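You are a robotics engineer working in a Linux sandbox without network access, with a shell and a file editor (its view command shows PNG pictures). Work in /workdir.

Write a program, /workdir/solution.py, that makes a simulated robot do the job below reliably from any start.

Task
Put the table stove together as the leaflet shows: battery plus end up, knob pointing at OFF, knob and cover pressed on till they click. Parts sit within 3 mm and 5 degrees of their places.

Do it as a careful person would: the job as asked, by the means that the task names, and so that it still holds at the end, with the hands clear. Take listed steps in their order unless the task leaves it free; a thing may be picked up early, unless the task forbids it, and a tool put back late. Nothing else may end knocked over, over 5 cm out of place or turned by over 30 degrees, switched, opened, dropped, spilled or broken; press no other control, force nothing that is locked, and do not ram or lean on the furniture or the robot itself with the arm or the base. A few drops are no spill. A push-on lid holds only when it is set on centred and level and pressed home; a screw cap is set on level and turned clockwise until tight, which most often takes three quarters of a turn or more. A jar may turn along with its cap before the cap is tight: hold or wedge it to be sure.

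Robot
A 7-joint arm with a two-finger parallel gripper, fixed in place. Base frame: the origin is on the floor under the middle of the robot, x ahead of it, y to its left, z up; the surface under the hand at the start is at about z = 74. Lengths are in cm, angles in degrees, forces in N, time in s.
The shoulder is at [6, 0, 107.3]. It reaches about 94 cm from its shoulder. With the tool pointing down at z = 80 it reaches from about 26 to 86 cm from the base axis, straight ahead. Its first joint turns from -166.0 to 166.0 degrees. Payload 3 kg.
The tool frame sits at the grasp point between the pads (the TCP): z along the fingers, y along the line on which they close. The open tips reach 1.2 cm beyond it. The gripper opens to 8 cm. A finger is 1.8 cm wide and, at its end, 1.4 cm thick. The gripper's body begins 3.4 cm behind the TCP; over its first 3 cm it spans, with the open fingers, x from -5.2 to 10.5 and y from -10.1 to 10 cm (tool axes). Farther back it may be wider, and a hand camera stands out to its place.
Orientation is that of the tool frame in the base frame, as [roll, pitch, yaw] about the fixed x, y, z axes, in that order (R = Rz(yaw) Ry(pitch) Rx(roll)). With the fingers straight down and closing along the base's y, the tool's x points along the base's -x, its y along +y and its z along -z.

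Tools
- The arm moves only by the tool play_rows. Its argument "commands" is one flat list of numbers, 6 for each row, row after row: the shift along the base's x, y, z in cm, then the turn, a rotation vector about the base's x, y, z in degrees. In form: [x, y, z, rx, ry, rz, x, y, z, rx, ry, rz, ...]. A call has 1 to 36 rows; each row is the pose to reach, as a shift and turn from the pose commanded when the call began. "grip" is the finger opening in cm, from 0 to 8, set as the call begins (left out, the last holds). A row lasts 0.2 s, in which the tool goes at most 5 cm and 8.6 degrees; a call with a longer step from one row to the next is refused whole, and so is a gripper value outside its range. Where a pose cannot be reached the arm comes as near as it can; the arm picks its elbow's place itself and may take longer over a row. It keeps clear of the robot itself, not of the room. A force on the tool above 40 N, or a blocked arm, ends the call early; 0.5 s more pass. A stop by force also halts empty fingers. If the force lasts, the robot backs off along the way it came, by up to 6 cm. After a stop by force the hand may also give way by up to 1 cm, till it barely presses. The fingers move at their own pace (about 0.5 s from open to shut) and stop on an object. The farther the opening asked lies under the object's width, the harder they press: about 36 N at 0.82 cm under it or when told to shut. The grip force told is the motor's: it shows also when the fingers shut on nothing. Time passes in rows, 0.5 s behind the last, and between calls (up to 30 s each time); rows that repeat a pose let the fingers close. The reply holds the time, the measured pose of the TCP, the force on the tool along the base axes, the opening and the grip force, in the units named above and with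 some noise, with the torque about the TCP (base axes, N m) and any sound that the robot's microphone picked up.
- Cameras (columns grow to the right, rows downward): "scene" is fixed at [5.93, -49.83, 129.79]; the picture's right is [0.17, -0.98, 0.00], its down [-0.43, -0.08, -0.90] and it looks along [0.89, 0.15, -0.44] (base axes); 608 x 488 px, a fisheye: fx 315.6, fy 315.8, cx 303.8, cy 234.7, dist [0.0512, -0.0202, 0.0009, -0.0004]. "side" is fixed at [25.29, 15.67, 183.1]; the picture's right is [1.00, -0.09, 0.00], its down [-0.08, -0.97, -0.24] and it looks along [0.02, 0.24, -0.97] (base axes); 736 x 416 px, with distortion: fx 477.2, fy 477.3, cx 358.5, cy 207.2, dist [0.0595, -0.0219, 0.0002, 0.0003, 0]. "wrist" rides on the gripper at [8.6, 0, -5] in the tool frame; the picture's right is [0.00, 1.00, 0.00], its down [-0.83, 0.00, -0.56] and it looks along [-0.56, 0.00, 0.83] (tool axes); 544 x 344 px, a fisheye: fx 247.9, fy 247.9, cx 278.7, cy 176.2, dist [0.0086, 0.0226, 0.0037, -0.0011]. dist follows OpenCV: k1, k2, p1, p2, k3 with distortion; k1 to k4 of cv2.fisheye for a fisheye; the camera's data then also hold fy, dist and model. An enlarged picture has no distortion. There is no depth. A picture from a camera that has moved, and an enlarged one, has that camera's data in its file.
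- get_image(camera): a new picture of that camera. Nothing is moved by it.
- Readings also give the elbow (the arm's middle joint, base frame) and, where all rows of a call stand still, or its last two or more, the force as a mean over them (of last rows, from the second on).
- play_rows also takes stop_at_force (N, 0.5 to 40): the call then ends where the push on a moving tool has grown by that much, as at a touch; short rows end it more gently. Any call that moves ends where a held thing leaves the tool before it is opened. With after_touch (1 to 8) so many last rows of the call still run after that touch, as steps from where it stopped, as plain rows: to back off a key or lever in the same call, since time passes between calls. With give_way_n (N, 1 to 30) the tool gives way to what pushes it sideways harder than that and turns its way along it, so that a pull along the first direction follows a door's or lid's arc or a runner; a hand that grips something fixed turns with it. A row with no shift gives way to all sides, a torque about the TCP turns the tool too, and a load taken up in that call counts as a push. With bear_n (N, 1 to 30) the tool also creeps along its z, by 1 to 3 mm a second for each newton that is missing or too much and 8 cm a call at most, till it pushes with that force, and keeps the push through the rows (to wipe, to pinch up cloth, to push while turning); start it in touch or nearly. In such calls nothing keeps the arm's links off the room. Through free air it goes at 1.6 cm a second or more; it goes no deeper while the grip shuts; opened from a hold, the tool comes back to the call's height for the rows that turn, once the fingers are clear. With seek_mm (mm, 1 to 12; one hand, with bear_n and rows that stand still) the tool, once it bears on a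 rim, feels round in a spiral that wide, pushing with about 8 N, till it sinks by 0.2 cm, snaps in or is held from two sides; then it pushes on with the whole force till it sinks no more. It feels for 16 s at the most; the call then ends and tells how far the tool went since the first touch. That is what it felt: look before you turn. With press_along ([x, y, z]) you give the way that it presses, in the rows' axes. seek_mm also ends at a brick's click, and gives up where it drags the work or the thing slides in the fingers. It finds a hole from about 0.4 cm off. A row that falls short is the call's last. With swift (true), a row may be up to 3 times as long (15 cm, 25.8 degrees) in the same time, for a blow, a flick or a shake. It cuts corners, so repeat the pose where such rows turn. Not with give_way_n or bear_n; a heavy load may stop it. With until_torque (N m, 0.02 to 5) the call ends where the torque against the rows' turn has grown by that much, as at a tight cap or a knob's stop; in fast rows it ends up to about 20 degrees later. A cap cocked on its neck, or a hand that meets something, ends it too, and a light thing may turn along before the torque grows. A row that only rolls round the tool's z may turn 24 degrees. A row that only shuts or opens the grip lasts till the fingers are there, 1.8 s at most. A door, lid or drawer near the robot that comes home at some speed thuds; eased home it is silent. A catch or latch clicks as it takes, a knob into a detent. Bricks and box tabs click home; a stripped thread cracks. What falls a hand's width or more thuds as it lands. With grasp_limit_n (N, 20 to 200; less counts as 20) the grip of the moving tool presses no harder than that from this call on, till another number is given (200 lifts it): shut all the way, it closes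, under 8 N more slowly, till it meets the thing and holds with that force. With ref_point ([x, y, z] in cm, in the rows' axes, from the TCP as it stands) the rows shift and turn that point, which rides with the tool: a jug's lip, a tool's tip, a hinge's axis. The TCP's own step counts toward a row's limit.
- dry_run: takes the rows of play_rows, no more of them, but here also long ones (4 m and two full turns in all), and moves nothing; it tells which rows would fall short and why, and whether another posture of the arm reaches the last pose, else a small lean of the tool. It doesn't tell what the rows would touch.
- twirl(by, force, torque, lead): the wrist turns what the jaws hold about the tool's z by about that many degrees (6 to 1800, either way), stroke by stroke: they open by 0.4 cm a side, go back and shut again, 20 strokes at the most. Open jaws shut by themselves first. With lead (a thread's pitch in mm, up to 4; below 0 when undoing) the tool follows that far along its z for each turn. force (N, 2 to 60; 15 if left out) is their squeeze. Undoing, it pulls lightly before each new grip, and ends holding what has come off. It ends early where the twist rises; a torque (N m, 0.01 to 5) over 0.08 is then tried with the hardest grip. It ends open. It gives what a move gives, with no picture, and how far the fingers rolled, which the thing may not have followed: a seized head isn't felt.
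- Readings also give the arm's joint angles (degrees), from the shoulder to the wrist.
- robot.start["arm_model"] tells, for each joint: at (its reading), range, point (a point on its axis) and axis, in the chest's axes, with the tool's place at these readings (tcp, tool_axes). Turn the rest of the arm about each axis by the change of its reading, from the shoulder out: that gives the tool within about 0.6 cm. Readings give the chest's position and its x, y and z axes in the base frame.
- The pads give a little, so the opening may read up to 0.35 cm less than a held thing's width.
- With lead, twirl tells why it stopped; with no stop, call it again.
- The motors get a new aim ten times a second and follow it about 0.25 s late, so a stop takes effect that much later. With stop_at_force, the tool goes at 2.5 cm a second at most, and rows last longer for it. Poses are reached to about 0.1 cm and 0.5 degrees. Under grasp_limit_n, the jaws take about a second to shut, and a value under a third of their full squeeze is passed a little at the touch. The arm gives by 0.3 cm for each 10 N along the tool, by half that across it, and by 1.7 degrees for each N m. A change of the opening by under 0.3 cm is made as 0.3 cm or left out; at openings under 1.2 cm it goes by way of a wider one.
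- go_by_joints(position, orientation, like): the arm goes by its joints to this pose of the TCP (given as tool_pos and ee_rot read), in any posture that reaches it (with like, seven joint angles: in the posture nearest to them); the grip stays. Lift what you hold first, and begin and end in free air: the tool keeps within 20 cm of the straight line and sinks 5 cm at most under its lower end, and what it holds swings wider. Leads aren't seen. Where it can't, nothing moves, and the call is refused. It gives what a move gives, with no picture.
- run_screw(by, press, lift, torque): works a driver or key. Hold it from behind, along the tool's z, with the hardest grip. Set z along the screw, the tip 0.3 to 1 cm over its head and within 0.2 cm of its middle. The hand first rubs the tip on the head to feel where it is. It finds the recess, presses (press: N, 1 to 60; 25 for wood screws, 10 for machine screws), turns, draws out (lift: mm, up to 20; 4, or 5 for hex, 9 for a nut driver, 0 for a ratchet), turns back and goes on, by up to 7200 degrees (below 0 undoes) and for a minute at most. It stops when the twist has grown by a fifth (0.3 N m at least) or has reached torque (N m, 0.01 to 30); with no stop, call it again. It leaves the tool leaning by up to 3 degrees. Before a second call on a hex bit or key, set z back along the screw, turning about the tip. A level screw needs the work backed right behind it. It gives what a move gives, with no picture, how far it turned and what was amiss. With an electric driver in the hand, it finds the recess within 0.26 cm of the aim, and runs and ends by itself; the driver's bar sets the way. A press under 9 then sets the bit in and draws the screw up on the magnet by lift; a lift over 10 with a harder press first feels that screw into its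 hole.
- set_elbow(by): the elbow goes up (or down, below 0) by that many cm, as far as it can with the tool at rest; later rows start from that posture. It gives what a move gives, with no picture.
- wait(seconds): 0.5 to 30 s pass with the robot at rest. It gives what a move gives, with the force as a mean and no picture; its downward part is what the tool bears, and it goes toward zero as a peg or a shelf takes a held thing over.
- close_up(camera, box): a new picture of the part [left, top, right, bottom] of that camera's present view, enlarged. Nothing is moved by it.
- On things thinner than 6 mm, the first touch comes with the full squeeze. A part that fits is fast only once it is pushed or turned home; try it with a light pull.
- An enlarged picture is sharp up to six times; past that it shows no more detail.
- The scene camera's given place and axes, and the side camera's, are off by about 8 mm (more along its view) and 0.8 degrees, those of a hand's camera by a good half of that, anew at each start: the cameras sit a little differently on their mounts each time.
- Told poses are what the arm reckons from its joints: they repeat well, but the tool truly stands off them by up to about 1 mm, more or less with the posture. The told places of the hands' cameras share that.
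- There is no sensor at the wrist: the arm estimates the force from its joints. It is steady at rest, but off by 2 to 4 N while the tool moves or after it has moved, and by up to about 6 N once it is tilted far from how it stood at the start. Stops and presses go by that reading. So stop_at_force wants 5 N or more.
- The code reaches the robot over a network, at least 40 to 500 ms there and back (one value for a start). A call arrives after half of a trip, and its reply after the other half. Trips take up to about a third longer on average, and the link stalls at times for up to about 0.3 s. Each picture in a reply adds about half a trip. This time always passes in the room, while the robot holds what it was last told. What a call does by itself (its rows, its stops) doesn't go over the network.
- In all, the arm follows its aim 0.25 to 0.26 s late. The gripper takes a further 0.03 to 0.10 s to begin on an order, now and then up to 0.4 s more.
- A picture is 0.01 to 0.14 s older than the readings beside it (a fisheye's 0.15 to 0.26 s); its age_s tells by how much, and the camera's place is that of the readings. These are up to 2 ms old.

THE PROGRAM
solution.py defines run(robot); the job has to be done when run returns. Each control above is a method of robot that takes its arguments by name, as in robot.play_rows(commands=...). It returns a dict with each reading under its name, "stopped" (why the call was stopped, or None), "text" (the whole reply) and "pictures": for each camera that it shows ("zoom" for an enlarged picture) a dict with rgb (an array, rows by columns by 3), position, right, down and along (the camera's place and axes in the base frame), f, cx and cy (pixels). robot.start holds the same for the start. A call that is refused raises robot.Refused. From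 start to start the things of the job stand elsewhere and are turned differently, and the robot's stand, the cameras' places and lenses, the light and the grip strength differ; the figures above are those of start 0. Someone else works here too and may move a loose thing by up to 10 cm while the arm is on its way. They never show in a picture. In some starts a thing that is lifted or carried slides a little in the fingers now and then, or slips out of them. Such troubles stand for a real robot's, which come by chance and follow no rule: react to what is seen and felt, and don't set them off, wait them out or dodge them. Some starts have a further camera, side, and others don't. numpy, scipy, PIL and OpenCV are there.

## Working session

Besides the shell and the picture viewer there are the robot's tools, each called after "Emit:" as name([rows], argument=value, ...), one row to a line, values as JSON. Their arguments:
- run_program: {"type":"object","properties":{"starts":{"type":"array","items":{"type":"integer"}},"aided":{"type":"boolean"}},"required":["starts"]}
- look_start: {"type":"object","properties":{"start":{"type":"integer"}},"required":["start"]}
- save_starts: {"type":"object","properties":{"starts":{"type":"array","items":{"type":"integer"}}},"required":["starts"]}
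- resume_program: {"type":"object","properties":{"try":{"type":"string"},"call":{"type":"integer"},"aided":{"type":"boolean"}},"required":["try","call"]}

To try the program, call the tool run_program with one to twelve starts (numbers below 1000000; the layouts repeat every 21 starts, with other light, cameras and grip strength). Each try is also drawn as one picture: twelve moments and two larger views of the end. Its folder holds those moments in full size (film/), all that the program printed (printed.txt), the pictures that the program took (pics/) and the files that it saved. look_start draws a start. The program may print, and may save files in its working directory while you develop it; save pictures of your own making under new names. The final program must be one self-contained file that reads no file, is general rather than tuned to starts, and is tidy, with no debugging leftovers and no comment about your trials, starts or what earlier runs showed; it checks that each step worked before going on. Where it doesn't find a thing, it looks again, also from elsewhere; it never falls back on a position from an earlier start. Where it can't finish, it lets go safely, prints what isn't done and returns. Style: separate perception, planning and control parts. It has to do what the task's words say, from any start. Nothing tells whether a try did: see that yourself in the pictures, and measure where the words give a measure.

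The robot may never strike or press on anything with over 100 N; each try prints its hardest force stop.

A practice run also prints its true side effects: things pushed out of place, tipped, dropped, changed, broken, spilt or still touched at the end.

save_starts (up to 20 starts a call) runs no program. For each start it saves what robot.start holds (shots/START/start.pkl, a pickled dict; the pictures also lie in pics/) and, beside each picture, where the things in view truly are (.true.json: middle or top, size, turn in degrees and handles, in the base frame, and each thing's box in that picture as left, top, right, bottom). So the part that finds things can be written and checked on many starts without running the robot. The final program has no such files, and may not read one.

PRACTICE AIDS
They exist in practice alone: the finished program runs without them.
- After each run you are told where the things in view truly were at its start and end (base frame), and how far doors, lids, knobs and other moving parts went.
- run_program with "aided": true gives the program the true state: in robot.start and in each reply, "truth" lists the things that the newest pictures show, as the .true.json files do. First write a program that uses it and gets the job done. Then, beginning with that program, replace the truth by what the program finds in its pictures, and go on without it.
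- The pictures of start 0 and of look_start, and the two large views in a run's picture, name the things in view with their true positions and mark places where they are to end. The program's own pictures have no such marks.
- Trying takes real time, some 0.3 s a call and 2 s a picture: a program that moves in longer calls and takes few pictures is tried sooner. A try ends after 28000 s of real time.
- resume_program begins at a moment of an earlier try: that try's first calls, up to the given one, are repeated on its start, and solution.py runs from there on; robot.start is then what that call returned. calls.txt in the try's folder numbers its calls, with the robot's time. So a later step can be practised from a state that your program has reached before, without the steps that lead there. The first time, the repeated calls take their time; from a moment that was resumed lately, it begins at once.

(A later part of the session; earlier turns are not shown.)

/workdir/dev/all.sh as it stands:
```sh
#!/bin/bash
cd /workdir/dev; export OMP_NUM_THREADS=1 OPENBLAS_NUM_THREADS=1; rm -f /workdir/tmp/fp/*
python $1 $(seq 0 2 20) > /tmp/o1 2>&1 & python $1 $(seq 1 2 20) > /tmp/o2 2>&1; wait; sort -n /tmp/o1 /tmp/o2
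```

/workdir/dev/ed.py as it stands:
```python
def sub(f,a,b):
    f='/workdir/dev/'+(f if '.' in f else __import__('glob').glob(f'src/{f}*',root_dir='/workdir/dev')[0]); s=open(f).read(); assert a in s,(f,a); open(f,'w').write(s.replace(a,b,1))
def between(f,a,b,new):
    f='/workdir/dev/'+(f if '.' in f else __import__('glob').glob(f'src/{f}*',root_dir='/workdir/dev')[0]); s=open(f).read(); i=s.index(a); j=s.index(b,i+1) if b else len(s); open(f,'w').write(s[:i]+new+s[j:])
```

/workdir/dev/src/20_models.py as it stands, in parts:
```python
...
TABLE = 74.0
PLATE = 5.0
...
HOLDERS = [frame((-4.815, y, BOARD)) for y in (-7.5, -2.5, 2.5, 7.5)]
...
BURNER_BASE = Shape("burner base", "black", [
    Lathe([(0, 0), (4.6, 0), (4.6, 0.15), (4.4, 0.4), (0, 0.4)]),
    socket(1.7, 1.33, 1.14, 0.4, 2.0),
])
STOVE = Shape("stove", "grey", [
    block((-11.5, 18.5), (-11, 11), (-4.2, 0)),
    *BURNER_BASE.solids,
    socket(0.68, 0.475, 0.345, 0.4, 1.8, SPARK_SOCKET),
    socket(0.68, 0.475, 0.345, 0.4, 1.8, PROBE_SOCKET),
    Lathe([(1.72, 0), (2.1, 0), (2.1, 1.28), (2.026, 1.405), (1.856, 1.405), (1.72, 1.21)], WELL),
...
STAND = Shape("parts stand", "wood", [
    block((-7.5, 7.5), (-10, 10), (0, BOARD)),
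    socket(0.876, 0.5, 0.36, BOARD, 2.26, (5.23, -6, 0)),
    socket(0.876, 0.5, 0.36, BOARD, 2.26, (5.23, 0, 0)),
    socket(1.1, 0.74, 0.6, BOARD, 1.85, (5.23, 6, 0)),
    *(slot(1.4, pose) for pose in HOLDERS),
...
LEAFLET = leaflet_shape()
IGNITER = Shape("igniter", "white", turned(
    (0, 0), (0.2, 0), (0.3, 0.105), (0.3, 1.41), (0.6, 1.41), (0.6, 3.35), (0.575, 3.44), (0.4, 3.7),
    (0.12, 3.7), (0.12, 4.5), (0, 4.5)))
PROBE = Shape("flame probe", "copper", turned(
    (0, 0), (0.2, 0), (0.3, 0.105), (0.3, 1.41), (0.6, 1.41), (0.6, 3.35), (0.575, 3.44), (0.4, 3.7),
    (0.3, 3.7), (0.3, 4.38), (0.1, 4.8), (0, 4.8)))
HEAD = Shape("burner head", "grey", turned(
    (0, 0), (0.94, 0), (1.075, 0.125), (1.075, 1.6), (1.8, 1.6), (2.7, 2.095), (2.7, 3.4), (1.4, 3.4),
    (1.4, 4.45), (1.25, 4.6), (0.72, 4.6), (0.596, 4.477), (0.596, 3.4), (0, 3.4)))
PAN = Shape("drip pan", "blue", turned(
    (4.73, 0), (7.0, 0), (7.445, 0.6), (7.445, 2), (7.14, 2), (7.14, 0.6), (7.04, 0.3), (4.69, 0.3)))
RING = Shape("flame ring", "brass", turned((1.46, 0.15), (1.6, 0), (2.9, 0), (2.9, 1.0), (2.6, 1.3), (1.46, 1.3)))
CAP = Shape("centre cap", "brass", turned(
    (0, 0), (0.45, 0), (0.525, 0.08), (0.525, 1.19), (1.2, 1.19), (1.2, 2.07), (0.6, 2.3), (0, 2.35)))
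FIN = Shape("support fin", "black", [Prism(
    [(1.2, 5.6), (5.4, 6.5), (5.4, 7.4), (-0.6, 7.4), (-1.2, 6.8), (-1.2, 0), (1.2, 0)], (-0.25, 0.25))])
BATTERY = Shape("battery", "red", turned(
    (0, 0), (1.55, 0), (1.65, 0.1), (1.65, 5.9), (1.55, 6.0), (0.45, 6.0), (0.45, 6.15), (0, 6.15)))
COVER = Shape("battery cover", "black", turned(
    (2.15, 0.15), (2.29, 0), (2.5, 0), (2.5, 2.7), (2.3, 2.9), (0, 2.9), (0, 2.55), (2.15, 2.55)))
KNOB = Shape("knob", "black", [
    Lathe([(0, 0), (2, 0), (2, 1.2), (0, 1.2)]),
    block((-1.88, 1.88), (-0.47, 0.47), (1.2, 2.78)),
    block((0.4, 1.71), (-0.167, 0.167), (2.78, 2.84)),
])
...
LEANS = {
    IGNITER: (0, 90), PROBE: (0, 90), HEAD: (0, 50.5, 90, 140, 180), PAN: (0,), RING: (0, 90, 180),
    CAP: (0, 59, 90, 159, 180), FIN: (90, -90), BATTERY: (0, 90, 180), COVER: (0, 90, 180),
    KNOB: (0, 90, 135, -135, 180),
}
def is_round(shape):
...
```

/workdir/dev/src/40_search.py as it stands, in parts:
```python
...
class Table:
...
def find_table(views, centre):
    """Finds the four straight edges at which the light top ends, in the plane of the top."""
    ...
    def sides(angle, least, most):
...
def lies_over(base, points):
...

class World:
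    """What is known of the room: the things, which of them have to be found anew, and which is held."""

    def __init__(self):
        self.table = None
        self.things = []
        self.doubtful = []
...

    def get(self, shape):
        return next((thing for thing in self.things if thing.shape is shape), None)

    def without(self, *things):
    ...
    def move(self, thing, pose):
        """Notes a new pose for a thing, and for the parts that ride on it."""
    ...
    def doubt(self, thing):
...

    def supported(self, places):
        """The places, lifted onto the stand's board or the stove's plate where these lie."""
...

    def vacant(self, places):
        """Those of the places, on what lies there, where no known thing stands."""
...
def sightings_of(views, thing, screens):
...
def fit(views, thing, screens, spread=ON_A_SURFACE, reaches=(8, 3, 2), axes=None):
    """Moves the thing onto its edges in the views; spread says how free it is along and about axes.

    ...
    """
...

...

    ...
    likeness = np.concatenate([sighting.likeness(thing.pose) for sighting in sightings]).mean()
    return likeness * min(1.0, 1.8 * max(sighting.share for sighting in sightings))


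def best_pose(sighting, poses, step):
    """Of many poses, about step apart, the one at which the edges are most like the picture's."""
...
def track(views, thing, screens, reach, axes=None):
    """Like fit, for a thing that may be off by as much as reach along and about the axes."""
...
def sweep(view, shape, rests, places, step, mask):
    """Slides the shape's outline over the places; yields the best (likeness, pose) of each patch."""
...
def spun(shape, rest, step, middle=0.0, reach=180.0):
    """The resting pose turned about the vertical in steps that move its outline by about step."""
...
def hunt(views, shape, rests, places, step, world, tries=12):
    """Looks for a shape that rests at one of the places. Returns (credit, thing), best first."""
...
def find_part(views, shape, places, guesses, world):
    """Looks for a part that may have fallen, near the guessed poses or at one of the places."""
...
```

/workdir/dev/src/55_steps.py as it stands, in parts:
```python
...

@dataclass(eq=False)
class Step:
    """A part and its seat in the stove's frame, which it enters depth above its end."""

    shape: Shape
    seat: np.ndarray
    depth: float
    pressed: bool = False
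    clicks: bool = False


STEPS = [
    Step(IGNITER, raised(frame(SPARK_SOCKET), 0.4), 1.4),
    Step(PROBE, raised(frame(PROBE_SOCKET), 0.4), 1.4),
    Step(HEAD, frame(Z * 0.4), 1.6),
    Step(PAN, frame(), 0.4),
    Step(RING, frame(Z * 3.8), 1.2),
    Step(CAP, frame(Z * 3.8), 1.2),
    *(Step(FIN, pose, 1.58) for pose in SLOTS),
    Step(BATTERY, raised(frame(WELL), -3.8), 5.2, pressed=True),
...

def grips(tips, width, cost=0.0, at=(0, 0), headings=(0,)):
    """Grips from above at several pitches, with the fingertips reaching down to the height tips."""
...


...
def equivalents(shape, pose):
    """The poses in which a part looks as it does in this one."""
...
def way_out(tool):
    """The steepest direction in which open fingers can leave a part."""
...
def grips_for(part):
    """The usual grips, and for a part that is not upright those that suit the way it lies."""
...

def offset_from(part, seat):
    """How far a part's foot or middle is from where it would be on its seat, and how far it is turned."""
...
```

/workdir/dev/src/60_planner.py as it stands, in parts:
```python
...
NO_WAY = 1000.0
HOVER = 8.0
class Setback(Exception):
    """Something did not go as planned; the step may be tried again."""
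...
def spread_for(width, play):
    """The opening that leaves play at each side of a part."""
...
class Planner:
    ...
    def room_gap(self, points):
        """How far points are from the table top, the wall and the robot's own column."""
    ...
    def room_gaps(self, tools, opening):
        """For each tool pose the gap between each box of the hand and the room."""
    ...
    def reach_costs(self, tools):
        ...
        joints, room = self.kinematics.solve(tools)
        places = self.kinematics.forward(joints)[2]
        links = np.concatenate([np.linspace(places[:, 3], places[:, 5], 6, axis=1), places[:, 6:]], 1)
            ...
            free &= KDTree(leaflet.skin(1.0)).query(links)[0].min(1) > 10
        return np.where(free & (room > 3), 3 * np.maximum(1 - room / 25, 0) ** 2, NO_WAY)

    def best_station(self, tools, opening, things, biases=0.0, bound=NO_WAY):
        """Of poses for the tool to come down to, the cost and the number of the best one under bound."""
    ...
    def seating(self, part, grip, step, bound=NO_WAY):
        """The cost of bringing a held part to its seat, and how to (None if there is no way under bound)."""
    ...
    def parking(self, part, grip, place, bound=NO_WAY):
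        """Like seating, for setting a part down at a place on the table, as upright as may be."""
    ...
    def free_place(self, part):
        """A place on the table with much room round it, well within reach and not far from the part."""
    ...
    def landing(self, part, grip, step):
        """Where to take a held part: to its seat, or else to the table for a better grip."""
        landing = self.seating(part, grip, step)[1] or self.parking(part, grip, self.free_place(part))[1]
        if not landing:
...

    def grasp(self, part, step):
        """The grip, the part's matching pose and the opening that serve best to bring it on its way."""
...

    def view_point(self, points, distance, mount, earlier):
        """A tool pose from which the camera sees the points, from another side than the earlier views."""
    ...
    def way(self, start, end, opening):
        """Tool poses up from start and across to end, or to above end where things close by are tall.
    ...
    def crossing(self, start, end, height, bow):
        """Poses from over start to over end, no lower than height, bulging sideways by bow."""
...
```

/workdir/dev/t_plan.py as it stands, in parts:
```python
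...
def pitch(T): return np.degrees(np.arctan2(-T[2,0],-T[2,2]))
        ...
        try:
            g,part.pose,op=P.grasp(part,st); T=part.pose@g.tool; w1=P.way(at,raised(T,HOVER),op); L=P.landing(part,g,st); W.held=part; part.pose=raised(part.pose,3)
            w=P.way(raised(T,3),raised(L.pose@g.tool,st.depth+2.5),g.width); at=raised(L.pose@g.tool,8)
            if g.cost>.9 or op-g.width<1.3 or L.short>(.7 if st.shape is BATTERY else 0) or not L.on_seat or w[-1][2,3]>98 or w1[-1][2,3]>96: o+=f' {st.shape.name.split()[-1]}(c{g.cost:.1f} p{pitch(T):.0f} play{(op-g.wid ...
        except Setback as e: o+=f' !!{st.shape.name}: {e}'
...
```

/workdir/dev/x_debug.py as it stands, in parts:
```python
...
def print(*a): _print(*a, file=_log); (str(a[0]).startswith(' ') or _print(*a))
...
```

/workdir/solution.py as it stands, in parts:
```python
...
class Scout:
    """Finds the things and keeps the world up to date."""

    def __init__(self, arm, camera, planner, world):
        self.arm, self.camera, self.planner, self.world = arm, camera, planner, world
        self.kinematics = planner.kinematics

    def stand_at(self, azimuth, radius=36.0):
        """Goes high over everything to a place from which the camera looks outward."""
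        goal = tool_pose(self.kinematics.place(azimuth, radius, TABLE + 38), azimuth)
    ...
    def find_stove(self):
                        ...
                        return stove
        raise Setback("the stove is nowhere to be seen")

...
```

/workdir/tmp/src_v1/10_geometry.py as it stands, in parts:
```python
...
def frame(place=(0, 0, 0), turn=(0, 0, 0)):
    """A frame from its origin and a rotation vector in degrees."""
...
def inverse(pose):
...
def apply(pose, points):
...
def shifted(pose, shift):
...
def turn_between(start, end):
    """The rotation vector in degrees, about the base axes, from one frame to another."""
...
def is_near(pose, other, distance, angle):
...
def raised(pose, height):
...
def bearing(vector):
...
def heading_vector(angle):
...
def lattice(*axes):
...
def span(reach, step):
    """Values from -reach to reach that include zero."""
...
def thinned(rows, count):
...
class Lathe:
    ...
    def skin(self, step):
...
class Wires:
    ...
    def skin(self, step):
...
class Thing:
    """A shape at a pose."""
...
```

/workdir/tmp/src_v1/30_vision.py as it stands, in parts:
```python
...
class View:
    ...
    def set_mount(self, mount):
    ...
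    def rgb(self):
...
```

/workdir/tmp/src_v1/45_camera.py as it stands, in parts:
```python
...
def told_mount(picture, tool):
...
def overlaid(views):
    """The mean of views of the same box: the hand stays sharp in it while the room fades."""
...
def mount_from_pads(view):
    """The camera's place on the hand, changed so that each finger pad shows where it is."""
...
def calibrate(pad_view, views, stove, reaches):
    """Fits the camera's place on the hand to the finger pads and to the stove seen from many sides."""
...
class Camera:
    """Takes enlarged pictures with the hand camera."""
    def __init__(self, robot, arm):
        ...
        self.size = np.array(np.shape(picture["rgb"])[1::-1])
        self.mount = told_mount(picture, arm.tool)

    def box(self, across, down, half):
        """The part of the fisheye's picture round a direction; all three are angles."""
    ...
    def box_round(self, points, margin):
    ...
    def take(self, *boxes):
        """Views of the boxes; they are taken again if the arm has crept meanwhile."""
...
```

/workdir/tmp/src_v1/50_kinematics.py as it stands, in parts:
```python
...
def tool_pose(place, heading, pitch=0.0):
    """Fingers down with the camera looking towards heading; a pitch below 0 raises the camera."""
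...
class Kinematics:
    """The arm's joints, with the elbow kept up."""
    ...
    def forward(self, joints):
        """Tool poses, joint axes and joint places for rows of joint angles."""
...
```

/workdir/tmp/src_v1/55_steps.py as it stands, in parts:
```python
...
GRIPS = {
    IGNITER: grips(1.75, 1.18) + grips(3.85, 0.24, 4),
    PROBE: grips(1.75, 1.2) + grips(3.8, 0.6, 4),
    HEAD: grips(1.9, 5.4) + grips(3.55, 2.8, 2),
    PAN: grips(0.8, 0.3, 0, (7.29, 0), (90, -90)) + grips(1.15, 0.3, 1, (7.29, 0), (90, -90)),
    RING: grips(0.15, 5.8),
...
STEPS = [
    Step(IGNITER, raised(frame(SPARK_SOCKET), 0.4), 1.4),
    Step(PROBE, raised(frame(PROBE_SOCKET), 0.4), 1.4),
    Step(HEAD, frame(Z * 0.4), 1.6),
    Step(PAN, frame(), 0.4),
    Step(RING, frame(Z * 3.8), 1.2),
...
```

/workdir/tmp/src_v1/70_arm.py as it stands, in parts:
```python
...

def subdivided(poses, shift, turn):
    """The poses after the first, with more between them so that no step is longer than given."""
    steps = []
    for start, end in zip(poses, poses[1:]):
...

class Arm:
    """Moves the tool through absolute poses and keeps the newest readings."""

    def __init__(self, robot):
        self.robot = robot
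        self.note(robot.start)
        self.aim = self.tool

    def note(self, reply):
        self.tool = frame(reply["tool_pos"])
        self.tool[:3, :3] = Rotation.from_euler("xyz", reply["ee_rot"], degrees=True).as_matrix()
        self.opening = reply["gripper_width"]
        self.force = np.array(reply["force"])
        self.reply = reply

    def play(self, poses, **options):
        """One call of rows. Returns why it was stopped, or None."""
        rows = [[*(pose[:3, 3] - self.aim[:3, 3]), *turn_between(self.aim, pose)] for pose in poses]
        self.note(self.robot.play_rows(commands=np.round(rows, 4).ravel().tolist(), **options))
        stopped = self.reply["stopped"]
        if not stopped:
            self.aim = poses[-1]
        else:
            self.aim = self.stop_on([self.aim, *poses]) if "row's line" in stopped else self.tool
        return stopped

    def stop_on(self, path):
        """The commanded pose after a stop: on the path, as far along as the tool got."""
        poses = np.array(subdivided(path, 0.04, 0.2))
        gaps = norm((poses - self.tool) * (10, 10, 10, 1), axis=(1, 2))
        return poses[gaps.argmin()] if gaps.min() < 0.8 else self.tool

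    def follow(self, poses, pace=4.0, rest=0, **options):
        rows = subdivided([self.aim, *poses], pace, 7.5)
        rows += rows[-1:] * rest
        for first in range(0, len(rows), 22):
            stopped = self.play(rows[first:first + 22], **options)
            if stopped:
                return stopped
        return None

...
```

```bash
cd /workdir; python -c "
import cv2,numpy as np
a=cv2.imread('shots/16/pics/000_scene.png'); b=cv2.imread('shots/16/pics/000_side.png'); print(a.shape,b.shape)
a=cv2.resize(a[60:360,0:330],None,fx=2.5,fy=2.5,interpolation=cv2.INTER_CUBIC); b=cv2.resize(b[0:300,400:730],None,fx=2.5,fy=2.5,interpolation=cv2.INTER_CUBIC)
cv2.imwrite('tmp/a.png',np.hstack([a,b]))"
```

```text
(488, 608, 3) (416, 736, 3)
```

View /workdir/tmp/a.png

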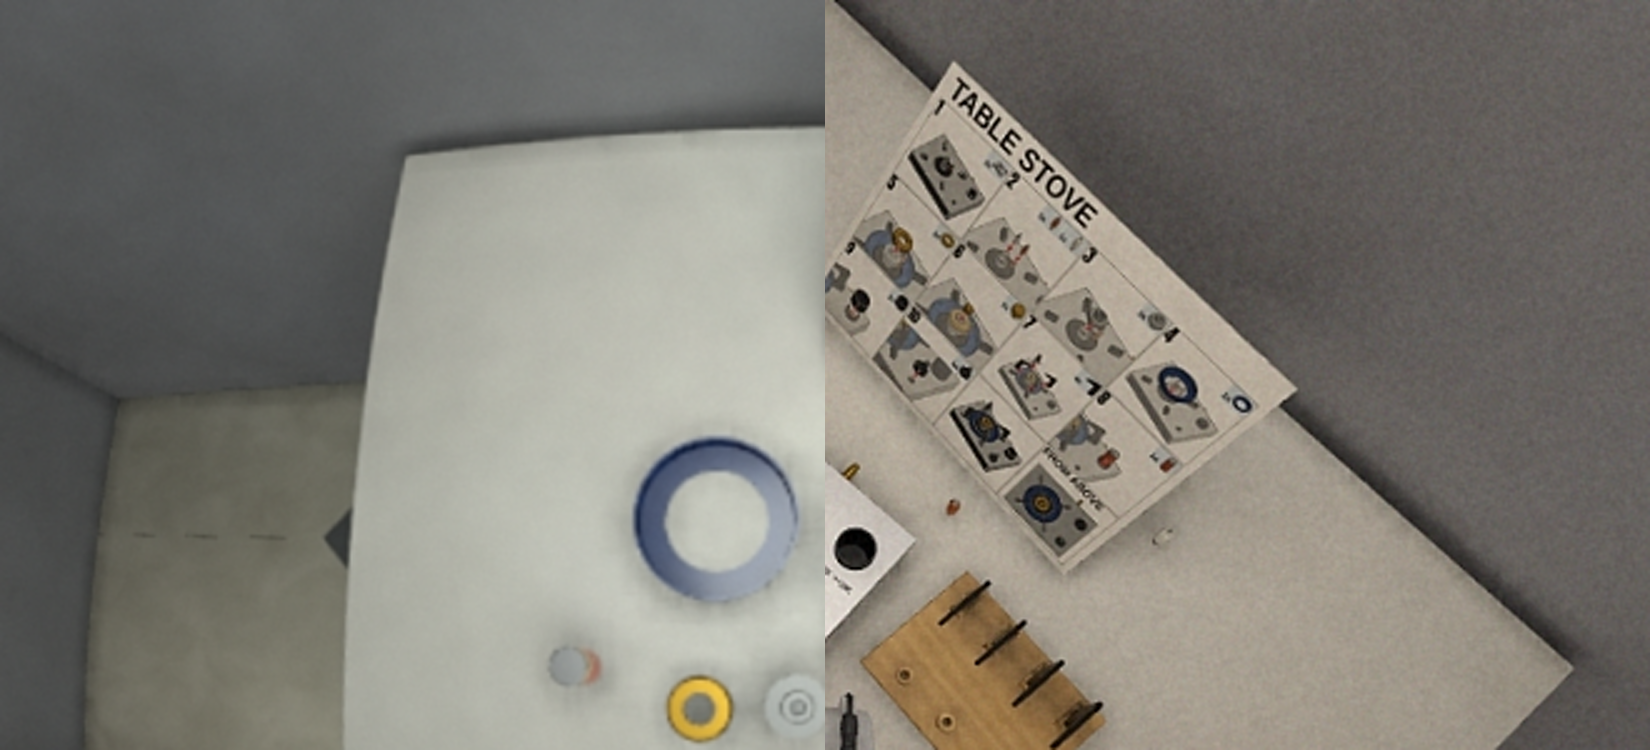

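```bash
cd /workdir/dev; cat > t.py <<'E'
from ed import *
# --- control
between('70','class Arm:',None,'''class Arm:
    """Moves the tool through absolute poses, keeps the newest readings and minds the held part."""

    def __init__(self, robot, world):
        self.robot, self.world = robot, world
        self.sounds = ""
        self.note(robot.start)
        self.aim = self.tool

    def note(self, reply):
        tool = frame(reply["tool_pos"])
        tool[:3, :3] = Rotation.from_euler("xyz", reply["ee_rot"], degrees=True).as_matrix()
        if self.world.held:
            self.world.held.pose = tool @ inverse(self.tool) @ self.world.held.pose
        self.tool, self.opening, self.force = tool, reply["gripper_width"], np.array(reply["force"])
        self.sounds += str(reply.get("heard") or "")

    def check_hold(self):
        if self.world.held and self.opening < 0.06:
            raise Setback(f"the {self.world.lose().shape.name} slipped out of the fingers")

    def play(self, poses, **options):
        """One call of rows. Returns why it was stopped, or None."""
        rows = [[*(pose[:3, 3] - self.aim[:3, 3]), *turn_between(self.aim, pose)] for pose in poses]
        reply = self.robot.play_rows(commands=np.round(rows, 4).ravel().tolist(), **options)
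        self.note(reply)
        stopped = reply["stopped"]
        if stopped and "row's line" in stopped:
            self.aim = self.stop_on([self.aim, *poses])
        else:
            self.aim = self.tool if stopped or "bear_n" in options else poses[-1]
        self.check_hold()
        return stopped

    def stop_on(self, path):
        """The commanded pose after a stop: on the path, as far along as the tool got."""
        poses = np.array(subdivided(path, 0.04, 0.2))
        gaps = norm((poses - self.tool) * (10, 10, 10, 1), axis=(1, 2))
        return poses[gaps.argmin()] if gaps.min() < 0.8 else self.tool

    def follow(self, poses, pace=4.0, rest=0, **options):
        rows = subdivided([self.aim, *poses], pace, 7.5)
        rows += rows[-1:] * rest
        for first in range(0, len(rows), 22):
            stopped = self.play(rows[first:first + 22], **options)
            if stopped:
                return stopped
        return None

    def go(self, poses, pace=4.0, **options):
        """Follows poses through free air."""
        stopped = self.follow(poses, pace, rest=3, **options)
        if stopped or not is_near(self.tool, poses[-1], 0.5, 2.5):
            self.aim = self.tool
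            raise Setback(f"the arm did not get through ({stopped or 'it fell short'})")

    def close_in(self, *poses):
        """Goes gently through poses close by, and takes out what the tool then misses of the last."""
        self.go(poses, 0.5, stop_at_force=8)
        miss = (poses[-1] - self.tool)[:3, 3]
        if norm(miss) > 0.1:
            self.aim = shifted(self.aim, -0.6 * miss)
            self.go(poses[-1:])

    def lower(self, depth, force, pace=0.12):
        """Goes straight down by depth at the most; tells whether it met that much force."""
        return bool(self.follow([raised(self.aim, -depth)], pace, stop_at_force=force))

    def feel_in(self):
        """Lets a part that stands on the rim of its hole feel its way in."""
        self.play([self.aim] * 4, bear_n=10, seek_mm=3, press_along=[0, 0, -1])

    def ease(self, gap=0.0):
        """Takes the load off what the tool stands on."""
        self.follow([raised(self.aim, gap + GIVE * max(self.force[2] - 2, 0))], 0.3, rest=1)

    def withdraw(self, distance):
        self.follow([shifted(self.aim, way_out(self.aim) * distance)], 1.0, rest=3)

    def wait(self, seconds=0.5):
        self.note(self.robot.wait(seconds=seconds))
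        self.check_hold()

    def set_fingers(self, opening):
        self.play([self.aim] * 4, grip=opening)


''')
sub('70','''

def subdivided''','''
GIVE = 0.03  # cm that the arm yields for each newton


def subdivided''')
# --- world
sub('40','''    def supported(self''','''    def lose(self):
        """Notes that the held part has fallen to somewhere below, and returns it."""
        part, self.held = self.held, None
        part.pose = raised(part.pose, self.supported([part.middle])[0, 2] - part.skin(1.0)[:, 2].min())
        self.doubt(part)
        return part

    def certain(self, *others):
        """A copy without the doubtful things, the others, and whatever rides on these."""
        gone = [*self.doubtful, *others]
        return World(self.table, self.without(*gone, *(part for base in gone for part in self.riders(base))))

    def supported(self''')
between('40','class World:','    def get(','''@dataclass
class World:
    """What is known of the room: the things, which of them have to be found anew, and which is held."""

    table: Table = None
    things: list = field(default_factory=list)
    doubtful: list = field(default_factory=list)
    held: Thing = None

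''')
sub('40','''    return likeness


def colour_share''','''    if is_round(thing.shape):
        thing.pose = thing.pose @ frame(turn=-Z * turn_between(np.eye(4), inverse(expected) @ thing.pose))
    return likeness


def colour_share''')
# --- planner: links
between('60','        places = self.kinematics.forward','        return np.where(free','''        _, axes, places = self.kinematics.forward(joints)
        knuckles = places[:, 5:6] + axes[:, 5:6] * [[-6], [6]]
        links = np.concatenate([np.linspace(places[:, 3], places[:, 5], 6, axis=1), knuckles], 1)
        free = self.room_gap(links[:, 4:]).min(1) > 7
        leaflet = self.world.get(LEAFLET)
        if leaflet:
            free &= KDTree(leaflet.skin(1.0)).query(links)[0].min(1) > 8
''')
sub('60','''    def view_point(self''','''    def pressing(self, part):
        """A tool pose in which the shut fingers stand on top of a part."""
        choices = grips(part.shape.skin(1.0)[:, 2].max(), 0, headings=range(0, 360, 15))
        tools = part.pose @ np.array([grip.tool for grip in choices])
        number = self.best_station(tools, 0, self.world.without(part), [2 * grip.cost for grip in choices])[1]
        if number is None:
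            raise Setback(f"there is no room to press on the {part.shape.name}")
        return tools[number]

    def unloading(self, part, tool):
        """The tool's pose, moved to a free place and as far down as the hand can go."""
        place = self.free_place(part)
        goal = frame(turn=Z * (self.kinematics.azimuth(place) - self.kinematics.azimuth(tool[:3, 3]))) @ tool
        goal[:3, 3] = place
        return raised(goal, 0.3 - self.room_gaps(goal[None], 8).min())

    def view_point(self''')
E
python t.py
cat > src/80_scout.py <<'E'
# ======================================================================================
# Looking round: perception that needs the arm to move
# ======================================================================================

UPRIGHT = np.eye(4)
LOOSE_PARTS = (PAN, RING, BATTERY, CAP, COVER, KNOB, HEAD, PROBE, IGNITER)

# The likeness under which a thing is surely gone, from which it is where it was expected, and
# from which it counts as found anew.
GONE, THERE, FOUND = 0.16, 0.28, 0.4

# How far a part may be off, along and about the axes of the tool or of its seat.
IN_HAND = (0.8, 0.04, 0.8, 3, 14, 4)
SWUNG_IN_HAND = (2.0, 0.04, 2.0, 3, 80, 4)
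ON_SEAT = (0.06, 0.06, 0.8, 4, 4, 8)


class Scout:
    """Finds the things and keeps the world up to date."""

    def __init__(self, arm, camera, planner, world):
        self.arm, self.camera, self.planner, self.world = arm, camera, planner, world
        self.kinematics = planner.kinematics

    def travel(self, goal):
        """Goes to a pose, or to above it where tall things are near."""
        self.arm.go(self.planner.way(self.arm.aim, goal, self.arm.opening))

    def stand_at(self, azimuth, radius):
        """Goes high over everything to a place from which the camera looks outward."""
        goal = tool_pose(self.kinematics.place(azimuth, radius, TABLE + 38), azimuth)
        middle = (self.arm.aim + goal)[:3, 3] / 2
        bow = heading_vector(self.kinematics.azimuth(middle)) * max(radius - self.kinematics.radius(middle), 0)
        self.arm.go(self.planner.crossing(self.arm.aim, goal, TABLE + 31, bow))

    def find_stove(self, radius):
        ahead = self.kinematics.azimuth(self.arm.tool[:3, 3])
        for swing in (0, -25, 25, -50, 50, -70, 70):
            self.stand_at(ahead + swing, radius)
            view, = self.camera.take(self.camera.whole)
            places = self.kinematics.place(ahead + swing, 55, TABLE + PLATE) + lattice(*[span(42, 0.3)] * 2, [0])
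            for _, base in hunt([view], BURNER_BASE, [UPRIGHT], places, 0.3, self.world)[:2]:
                turns = spun(STOVE, UPRIGHT, 0.6)
                for _, pose in sweep(view, STOVE, turns, base.pose[None, :3, 3], 0.5, np.ones_like(view.rgb[..., 0])):
                    stove = Thing(STOVE, pose)
                    if fit([view], stove, [], (1, 1, 0.5, 0.5, 0.5, 2)) > 0.5:
                        return stove
        raise Setback("the stove is nowhere to be seen")

    def panorama(self, radius):
        """Wide and sharp views of the whole table, and the stove; the camera's place is measured on the way."""
        camera, wide, sharp = self.camera, [], []
        stove = self.find_stove(radius)
        in_camera, tool = inverse(self.arm.tool @ camera.mount) @ stove.pose, self.arm.tool
        for azimuth in self.kinematics.azimuth(stove.middle) + np.linspace(-52, 48, 6):
            self.stand_at(azimuth, radius)
            whole, *halves = camera.take(camera.whole, camera.box(0, -19, 21.5), camera.box(0, 12, 18.5))
            wide, sharp = wide + [whole], sharp + halves
        pad_view = overlaid(wide)
        for _ in range(2):
            mount = mount_from_pads(pad_view)
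            for view in [pad_view, *wide, *sharp]:
                view.set_mount(mount)
        pose = tool @ mount @ in_camera
        stove.pose = frame((*pose[:2, 3], TABLE + PLATE), Z * bearing(pose[:3, 0]))
        for reaches in ((14, 8), (4, 2)):
            camera.mount = calibrate(pad_view, wide + sharp, stove, reaches)
        return wide, sharp, stove

    def survey(self):
        """Finds the table and all things on it; those that don't show clearly are noted as doubtful."""
        world = self.world
        for radius in (36.0, 41.0, 32.0):
            wide, sharp, stove = self.panorama(radius)
            if fit(wide + sharp, stove, []) > 0.55:
                break
        else:
            raise Setback("the pictures of the stove do not agree")
        world.table = table = find_table(wide, self.kinematics.shoulder)
        world.things.append(stove)
        stand = self.enter(wide, STAND, spun(STAND, UPRIGHT, 0.6), table.places(0.6, 6), 0.6)
        world.things += [Thing(FIN, stand.pose @ holder) for holder in HOLDERS]
        facing = spun(LEAFLET, UPRIGHT, 1.2, bearing(table.pose[:3, 0]) - 90, 40)
        self.enter(wide, LEAFLET, facing, table.places(1.0, 8), 1.0)
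        for shape in LOOSE_PARTS:
            rests = [UPRIGHT] if is_round(shape) else spun(shape, UPRIGHT, 0.6)
            self.enter(sharp + wide if shape is PAN else sharp, shape, rests, world.vacant(table.places(0.2)), 0.2)

    def enter(self, views, shape, rests, places, step):
        """Adds the best match for a shape to the world."""
        found = hunt(views, shape, rests, places, step, self.world)
        worth, thing = found[0] if found else (0.0, Thing(shape, self.world.table.pose))
        self.world.things.append(thing)
        if worth < FOUND:
            self.world.doubt(thing)
        return thing

    def expect(self, thing, likeness):
        if likeness < THERE:
            self.world.doubt(thing)
            raise Setback(f"the {thing.shape.name} is not where it was")

    def look_at(self, part):
        """Measures a resting part from where the hand is."""
        views = self.camera.take(self.camera.box_round(part.skin(1.0), 1.2))
        spin = 0.01 if is_round(part.shape) and abs(part.pose[2, 2]) > 0.99 else 12
        play, expected = (1.2, 1.2, 0.04, 0.1, 0.1, spin), part.pose
        likeness = track(views, part, self.world.certain(part).things, play, frame(part.middle))
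        part.pose = part.pose if likeness >= THERE else expected
        self.expect(part, likeness)

    def look_in_hand(self):
        """Measures the held part; tells whether it could be made out."""
        part, tool = self.world.held, self.arm.tool
        expected = part.pose
        for margin, play, least in ((1.2, IN_HAND, FOUND), (3.0, SWUNG_IN_HAND, THERE)):
            if track(self.camera.take(self.camera.box_round(part.skin(1.0), margin)), part,
                     self.world.certain(part).things, play, tool) > least:
                return True
            part.pose = expected
        return False

    def fit_stove(self, views, centre):
        """Fits the stove so that it is most exact at centre; returns its likeness."""
        stove = self.world.get(STOVE)
        trial = Thing(STOVE, stove.pose)
        spread = (0.3, 0.3, 0.05, 0.05, 0.05, 0.5)
        likeness = fit(views, trial, self.world.certain().without(stove), spread, (7, 3, 2), frame(centre))
        if likeness >= THERE:
            self.world.move(stove, trial.pose)
        return likeness

    def look_at_stove(self, seat):
        """Measures the stove round a seat, given in its frame; returns the close view."""
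        stove, camera = self.world.get(STOVE), self.camera
        centre = apply(stove.pose, (*seat[:2, 3], 1))
        self.expect(stove, self.fit_stove(camera.take(camera.whole, camera.box_round(centre, 5.5)), centre))

    def look_on_seat(self, part):
        """Measures a part that was just put on its seat; tells whether it shows there."""
        camera = self.camera
        views = camera.take(camera.box_round(part.skin(1.0), 2.0), camera.whole)
        self.expect(self.world.get(STOVE), self.fit_stove(views, part.pose[:3, 3]))
        return track(views[:1], part, self.world.certain(part).things, ON_SEAT) > THERE

    def check_surroundings(self, place):
        """Makes sure that the things which show round a place are still where they were."""
        views = self.camera.take(self.camera.whole)
        stove = self.world.get(STOVE)
        for thing in self.world.certain().without(self.world.held, *self.world.riders(stove)):
            screens = self.world.without(thing)
            if norm((thing.middle - place)[:2]) < thing.shape.reach + 14:
                least = 0.8 if thing.shape in LEANS else 0.3
                if any(sighting.share > least for sighting in sightings_of(views, thing, screens)):
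                    trial = Thing(thing.shape, thing.pose)
                    fit(views, trial, screens)
                    if all(s.likeness(trial.pose).mean() < GONE for s in sightings_of(views, trial, screens)):
                        self.expect(thing, 0.0)

    def views_of(self, points, distance, margin):
        """Views of some points from two sides."""
        views = []
        if not self.world.held and self.arm.opening < 7.5:
            self.travel(self.arm.aim)
            self.arm.set_fingers(8)
        for _ in range(2):
            self.travel(self.planner.view_point(thinned(points, 60), distance, self.camera.mount, views))
            views += self.camera.take(self.camera.box_round(points, margin))
        return views

    def close_views(self, part):
        """Views of a part from two sides, to which the stove is fitted too if it carries the part."""
        views = self.views_of(part.skin(1.0), 14 + 1.5 * part.shape.reach, 2.0)
        if lies_over(self.world.get(STOVE), part.middle):
            self.fit_stove(views, part.middle)
        return views

    def areas_round(self, thing, step):
        """Yields the places round where a thing was, then those of the rest of the table, piece by piece."""
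        table, last = self.world.table, thing.pose[:3, 3]
        places = table.places(step)
        for spot in [last, *sorted(table.places(20, 16), key=lambda spot: norm(spot - last))]:
            near = places[norm((places - spot)[:, :2], axis=1) < 14.5]
            if len(near) and self.kinematics.radius(spot) < 98:
                yield near

    def find_base(self, base):
        """Finds the stove, the stand or the leaflet after it has been pushed along the table."""
        others, rest = self.world.certain(base), frame(turn=Z * bearing(base.pose[:3, 0]))
        for places in self.areas_round(base, 0.5):
            places[:, 2] = TABLE + PLATE * (base.shape is STOVE)
            views = self.views_of(apply(shifted(rest, places.mean(0)), base.shape.skin(2.0)), 42, 10)
            found = hunt(views, base.shape, spun(base.shape, rest, 0.5, 0, 45), places, 0.5, others)
            for _, thing in found[:3]:
                change = thing.pose @ inverse(base.pose)
                riders = [Thing(part.shape, change @ part.pose) for part in self.world.riders(base)]
                if fit(views, thing, others.things + riders) > FOUND:
                    return thing.pose
        return None

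    def find_on_seat(self, part):
        """Finds a part that sits, well or badly, on a seat close to where it was."""
        others, stove = self.world.certain(part), self.world.get(STOVE)
        for step in STEPS:
            thing = Thing(step.shape, stove.pose @ step.seat)
            free = not any(other.shape is step.shape and is_near(other.pose, thing.pose, 1, 181) for other in others.things)
            if step.shape is part.shape and free and norm((thing.middle - part.middle)[:2]) < 4:
                views = self.close_views(thing)
                thing.pose = stove.pose @ step.seat
                track(views, thing, others.things, (0.06, 0.06, 1.8, 12, 12, 1 if is_round(part.shape) else 20))
                if fit(views, thing, others.things, (0.15, 0.15, 0.2, 3, 3, 3), (4, 2)) > FOUND:
                    return thing.pose
        return None

    def find_loose(self, part):
        """Finds a part wherever and however it lies."""
        others, shape, refuted = self.world.certain(part), part.shape, []
        for places in self.areas_round(part, 0.25):
            views = self.views_of(others.supported(places), 30, shape.reach / 2)
            found = find_part(views, shape, places, [], others)
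            for worth, thing in found[:6]:
                if worth > 0.22 and all(norm(thing.middle - spot) > 2 for spot in refuted):
                    refuted.append(thing.middle)
                    near = thing.middle + lattice(*[span(2, 0.25)] * 2, [0])
                    guesses = [other.pose for _, other in found if norm(other.middle - thing.middle) < 2][:4]
                    worth, thing = find_part(self.close_views(thing), shape, near, guesses, others)[0]
                    if worth > FOUND:
                        return thing.pose
        return None

    def find_again(self, thing):
        self.world.doubt(thing)
        pose = self.find_on_seat(thing) if thing.shape in LEANS else self.find_base(thing)
        if pose is None and thing.shape in LEANS:
            pose = self.find_loose(thing)
        if pose is None:
            raise Impasse(f"the {thing.shape.name} is nowhere to be seen")
        self.world.move(thing, pose)
        self.world.doubtful.remove(thing)

    def clear_doubts(self):
        for thing in sorted(self.world.doubtful, key=lambda thing: -thing.shape.reach):
            self.find_again(thing)


E
cat > src/90_job.py <<'E'
# ======================================================================================
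# The job
# ======================================================================================

ATTEMPTS = 14
TOUCH, PUSH = 7, 26
SURELY_SEATED, SEATED = (0.2, 3.2), (0.27, 4.2)


class Job:
    def __init__(self, robot):
        self.world = World()
        self.arm = Arm(robot, self.world)
        self.planner = Planner(Kinematics(robot.start), self.world)
        self.scout = Scout(self.arm, Camera(robot, self.arm), self.planner, self.world)
        self.fitted = {}
        self.pressed = set()

    def seat(self, step):
        return self.world.get(STOVE).pose @ step.seat

    def grip(self):
        """How the held part is held."""
        return Grip(inverse(self.world.held.pose) @ self.arm.tool, self.arm.opening + 0.1, 0)

    def reach_for(self, part, grip, opening):
        """Brings the open fingers round a part, looking at it from above and again from there."""
        arm, scout = self.arm, self.scout

        def goal(height):
            tool = part.pose @ grip.approach
            return shifted(tool, way_out(tool) * height)

        self.planner.shunned.append(goal(0))
        scout.travel(goal(HOVER))
        arm.set_fingers(opening)
        scout.check_surroundings(part.middle)
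        scout.look_at(part)
        spare = 0.3 * grip.shallow
        arm.close_in(goal(HOVER), goal(spare))
        scout.look_at(part)
        if not is_near(arm.tool, goal(spare), 0.2, 3):
            arm.close_in(goal(spare))
        if grip.shallow and arm.lower(0.7, 5, 0.06):
            arm.ease(0.05)

    def pick(self, part, step):
        arm = self.arm
        grip, part.pose, opening = self.planner.grasp(part, step)
        try:
            self.reach_for(part, grip, opening)
            arm.set_fingers(0)
            if arm.opening < 0.06 or abs(arm.opening + 0.1 - grip.width) > 0.45:
                arm.set_fingers(opening)
                raise Setback(f"the fingers missed the {part.shape.name}")
        except Setback:
            if not self.world.doubtful:
                self.world.doubt(part)
            raise
        self.planner.shunned.pop()
        part.pose = part.pose @ grip.approach @ inverse(grip.tool)
        part.pose = shifted(part.pose, arm.tool[:3, 1] * (inverse(part.pose @ grip.tool) @ arm.tool)[1, 3])
        self.world.held = part
        self.pressed.discard(part)
        arm.go([raised(arm.aim, 3)], 0.6)

    def release(self, opening):
        self.world.held = None
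        self.arm.ease()
        self.arm.set_fingers(opening)
        self.arm.withdraw(HOVER)

    def set_down(self, goal, opening):
        """Lowers the held part onto the table and lets go of it."""
        arm, part = self.arm, self.world.held
        self.scout.travel(raised(goal, HOVER))
        self.scout.check_surroundings(goal[:3, 3])
        arm.lower((arm.aim - goal)[2, 3] + 0.1, 5, 0.2)
        self.world.doubt(part)
        self.release(opening)

    def unload(self):
        """Sets the held part down on a free place, however it hangs in the fingers."""
        self.set_down(self.planner.unloading(self.world.held, self.arm.aim), spread_for(self.arm.opening, 1.0))

    def insert(self, part, step, landing):
        """Brings the held part over its seat, lines it up by sight and lowers it home."""
        arm, scout, stove = self.arm, self.scout, self.world.get(STOVE)
        seat = inverse(stove.pose) @ landing.pose

        def goal(height):
            return raised(stove.pose @ seat @ self.grip().tool, height)

        def gap():
            return (part.pose - stove.pose @ seat)[2, 3]

        scout.travel(goal(step.depth + 3))
        for _ in range(2):
            scout.look_at_stove(seat)
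            if not scout.look_in_hand() or not is_near(arm.tool, goal(gap()), 1.5, 8):
                raise Setback(f"the {part.shape.name} has shifted in the fingers")
            arm.close_in(goal(gap()), goal(step.depth + 0.45))
        arm.sounds = ""
        end = landing.short or -0.45
        touched = arm.lower(gap() - end, TOUCH, max(0.12, step.depth / 20))
        if touched and gap() > landing.short + (0.45 if step.clicks else 0.25):
            arm.feel_in()
        if gap() > max(step.depth - 0.4, 0.25) or not (touched or landing.short):
            self.planner.shunned.append(goal(landing.short))
            raise Setback(f"the {part.shape.name} did not find its seat")
        if step.clicks:
            arm.lower(1.3, PUSH, 0.06)
            if "snap" in arm.sounds or "click" in arm.sounds:
                self.pressed.add(part)
        self.release(landing.opening)
        part.pose = stove.pose @ seat

    def put(self, part, step):
        """Takes the held part to its seat, or to the table if it has to be gripped anew."""
        landing = self.scout.look_in_hand() and self.planner.landing(part, self.grip(), step)
        if not landing:
            self.unload()
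        elif landing.on_seat:
            self.insert(part, step, landing)
        else:
            self.set_down(landing.pose @ self.grip().tool, landing.opening)

    def press(self, part, step):
        """Presses a part home with the shut fingers; tells whether it went all the way down."""
        arm, stove = self.arm, self.world.get(STOVE)
        height = max((part.pose - self.seat(step))[2, 3], 0) + 0.6
        goal = inverse(stove.pose) @ self.planner.pressing(part, self.seat(step))
        self.scout.travel(raised(stove.pose @ goal, HOVER))
        self.scout.look_at_stove(step.seat)
        arm.set_fingers(0)
        arm.close_in(raised(stove.pose @ goal, HOVER), raised(stove.pose @ goal, height))
        touched = arm.lower(height + 0.5, TOUCH) and arm.lower(height + 0.7, PUSH, 0.06)
        home = touched and abs((arm.tool - stove.pose @ goal)[2, 3]) < 0.3
        arm.withdraw(HOVER)
        arm.set_fingers(8)
        return home

    def sits(self, part, step):
        """Checks that a part is on its seat, and presses it home if it is of that kind."""
        def within(limits):
            return np.less(offset_from(part, self.seat(step)), limits).all()

        if within(SEATED) and part not in self.scout.measured:
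            if not (self.scout.look_on_seat(part) and within(SURELY_SEATED)):
                self.scout.find_again(part)
        centred = norm((part.pose - self.seat(step))[:2, 3]) < 0.4 and within((step.depth, 8))
        if step.pressed and centred and (not within(SEATED) or step.clicks and part not in self.pressed):
            if self.press(part, step):
                self.pressed.add(part)
            self.scout.find_again(part)
        return within(SEATED) and (part in self.pressed or not step.clicks)

    def complete(self, step, part):
        """Works on one step till its part is seen to sit on its seat."""
        self.planner.shunned.clear()
        for _ in range(ATTEMPTS):
            try:
                self.scout.clear_doubts()
                if not self.world.held:
                    if self.sits(part, step):
                        self.fitted[step] = part
                        return
                    self.pick(part, step)
                self.scout.measured.discard(part)
                self.put(part, step)
            except Setback as setback:
                print(f"Trying again: {setback}.")
                self.arm.withdraw(4)
        raise Impasse(f"the {part.shape.name} could not be fitted")

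    def assemble(self):
        self.scout.survey()
        for step in STEPS:
            spare = self.world.without(*self.fitted.values())
            self.complete(step, next(thing for thing in spare if thing.shape is step.shape))

    def leave(self):
        """Lets go of what is held and takes the hand up and away."""
        try:
            if self.world.held:
                self.unload()
        except Setback:
            self.arm.lower(self.arm.aim[2, 3] - TABLE - 2, 5, 0.3)
            self.release(8)
        self.arm.follow([raised(self.arm.aim, max(TABLE + 24 - self.arm.aim[2, 3], 0))], rest=3)


def run(robot):
    job = Job(robot)
    try:
        job.assemble()
        print("The stove is put together.")
    except (Setback, Impasse, robot.Refused) as reason:
        missing = ", ".join(step.shape.name for step in STEPS if step not in job.fitted)
        print(f"Not finished: {reason}. Not fitted: {missing}.")
    job.leave()
E
cat > t.py <<'E'
from ed import *
sub('60','''@dataclass
class Landing''','''class Impasse(Exception):
    """The job cannot be finished."""


@dataclass
class Landing''')
between('60','        landing = self.seating(part, grip, step)[1] or','    def grasp','''        return self.seating(part, grip, step)[1] or self.parking(part, grip, self.free_place(part))[1]

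''')
sub('60','''def pressing(self, part):
        """A tool pose in which the shut fingers stand on top of a part."""''','''def pressing(self, part, seat):
        """A tool pose in which the shut fingers stand on top of a part on its seat."""''')
sub('60','tools = part.pose @ np.array([grip.tool for grip in choices])','tools = seat @ np.array([grip.tool for grip in choices])')
sub('45','''        self.mount = told_mount(picture, arm.tool)
''','''        self.mount = told_mount(picture, arm.tool)
        self.whole = self.box(0, -4, 37)
''')
sub('80','''        self.kinematics = planner.kinematics
''','''        self.kinematics = planner.kinematics
        self.measured = set()
''')
sub('80','''        self.world.doubtful.remove(thing)
''','''        self.world.doubtful.remove(thing)
        self.measured.add(thing)
''')
sub('80','; returns the close view','')
between('55','@dataclass(eq=False)\nclass Grip','def grips(','''@dataclass(eq=False)
class Grip:
    """The tool's pose in the frame of a part, the part's width there, and what speaks against it.

    A hand that comes at a slant, an angle about its x axis, tips the part as it closes.
    """

    tool: np.ndarray
    width: float
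    cost: float
    shallow: bool = False
    slant: float = 0.0

    @property
    def approach(self):
        return self.tool @ frame(turn=X * self.slant)


''')
sub('55','''def offset_from''','''def slanted_grips(part):
    """Grips for a part that stands where the hand cannot come level."""
    return [replace(grip, tool=frame(turn=Z * spin) @ raised(grip.tool, lift), slant=slant,
                    cost=grip.cost + abs(slant) / 10 + 2 * lift)
            for grip in GRIPS[part.shape] if is_round(part.shape) and grip.cost < 2
            for spin, slant, lift in lattice((0, 5, 10), span(20, 10), (0,))]


def offset_from''')
between('60','    def grasp(self','    def pressing','''    def takings(self, part, choices):
        """For each of the grips that there is room for: its cost, itself, the part's matching pose, the opening."""
        poses, options = equivalents(part.shape, part.pose), []
        for grip in choices:
            best = (NO_WAY,)
            for play, extra in ((0.9, 0), (0.4, 1), (0.2, 3)):
                tools, opening = poses @ grip.approach, spread_for(grip.width, play + abs(grip.slant) / 50)
                cost, number = self.best_station(tools, opening, self.world.things, extra + grip.cost, best[0])
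                if number is not None:
                    best = cost, grip, poses[number], opening
            options += [best] * (best[0] < NO_WAY)
        return sorted(options, key=lambda option: option[0])

    def grasp(self, part, step):
        """The grip, the part's matching pose and the opening that serve best to bring it on its way."""
        options = self.takings(part, grips_for(part)) or self.takings(part, slanted_grips(part))
        for plan, goal in ((self.seating, step), (self.parking, self.free_place(part))):
            best = NO_WAY, None
            for cost, *option in options:
                if cost < best[0]:
                    more, landing = plan(part, option[0], goal, best[0] - cost)
                    best = (cost + more, option) if landing else best
            if best[1]:
                return best[1]
        raise Setback(f"there is no room to take the {part.shape.name}")

''')
sub('t_plan.py','T=part.pose@g.tool','T=part.pose@g.approach')
sub('t_plan.py','p{pitch(T):.0f}','p{pitch(T):.0f}/{g.slant:.0f}')
E
python t.py; ./all.sh t_plan.py
```

```text
                   ~~~~~~~^^^^^^^^^
                   ~~~~~~~^^^^^^^^^
               ~~~~~~~^~~~~~~~~~~~~~~~~~~~
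               ~~~~~~~^~~~~~~~~~~~~~~~~~~~
              ~~~~~~~~~~~~^^^^^^^^^^^^^^^^^^^^^^^
              ~~~~~~~~~~~~^^^^^^^^^^^^^^^^^^^^^^^
    g,part.pose,op=P.grasp(part,st); T=part.pose@g.approach; w1=P.way(at,raised(T,HOVER),op); L=P.landing(part,g,st); W.held=part; part.pose=raised(part.pose,3)
    g,part.pose,op=P.grasp(part,st); T=part.pose@g.approach; w1=P.way(at,raised(T,HOVER),op); L=P.landing(part,g,st); W.held=part; part.pose=raised(part.pose,3)
    options += [best] * (best[0] < NO_WAY)
    options += [best] * (best[0] < NO_WAY)
    options = self.takings(part, grips_for(part)) or self.takings(part, slanted_grips(part))
    options = self.takings(part, grips_for(part)) or self.takings(part, slanted_grips(part))
  File "/workdir/dev/src/60_planner.py", line 152, in takings
  File "/workdir/dev/src/60_planner.py", line 152, in takings
  File "/workdir/dev/src/60_planner.py", line 157, in grasp
  File "/workdir/dev/src/60_planner.py", line 157, in grasp
  File "/workdir/dev/t_plan.py", line 13, in <module>
  File "/workdir/dev/t_plan.py", line 13, in <module>
Traceback (most recent call last):
Traceback (most recent call last):
TypeError: can't multiply sequence by non-int of type 'numpy.bool'
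TypeError: can't multiply sequence by non-int of type 'numpy.bool'
```

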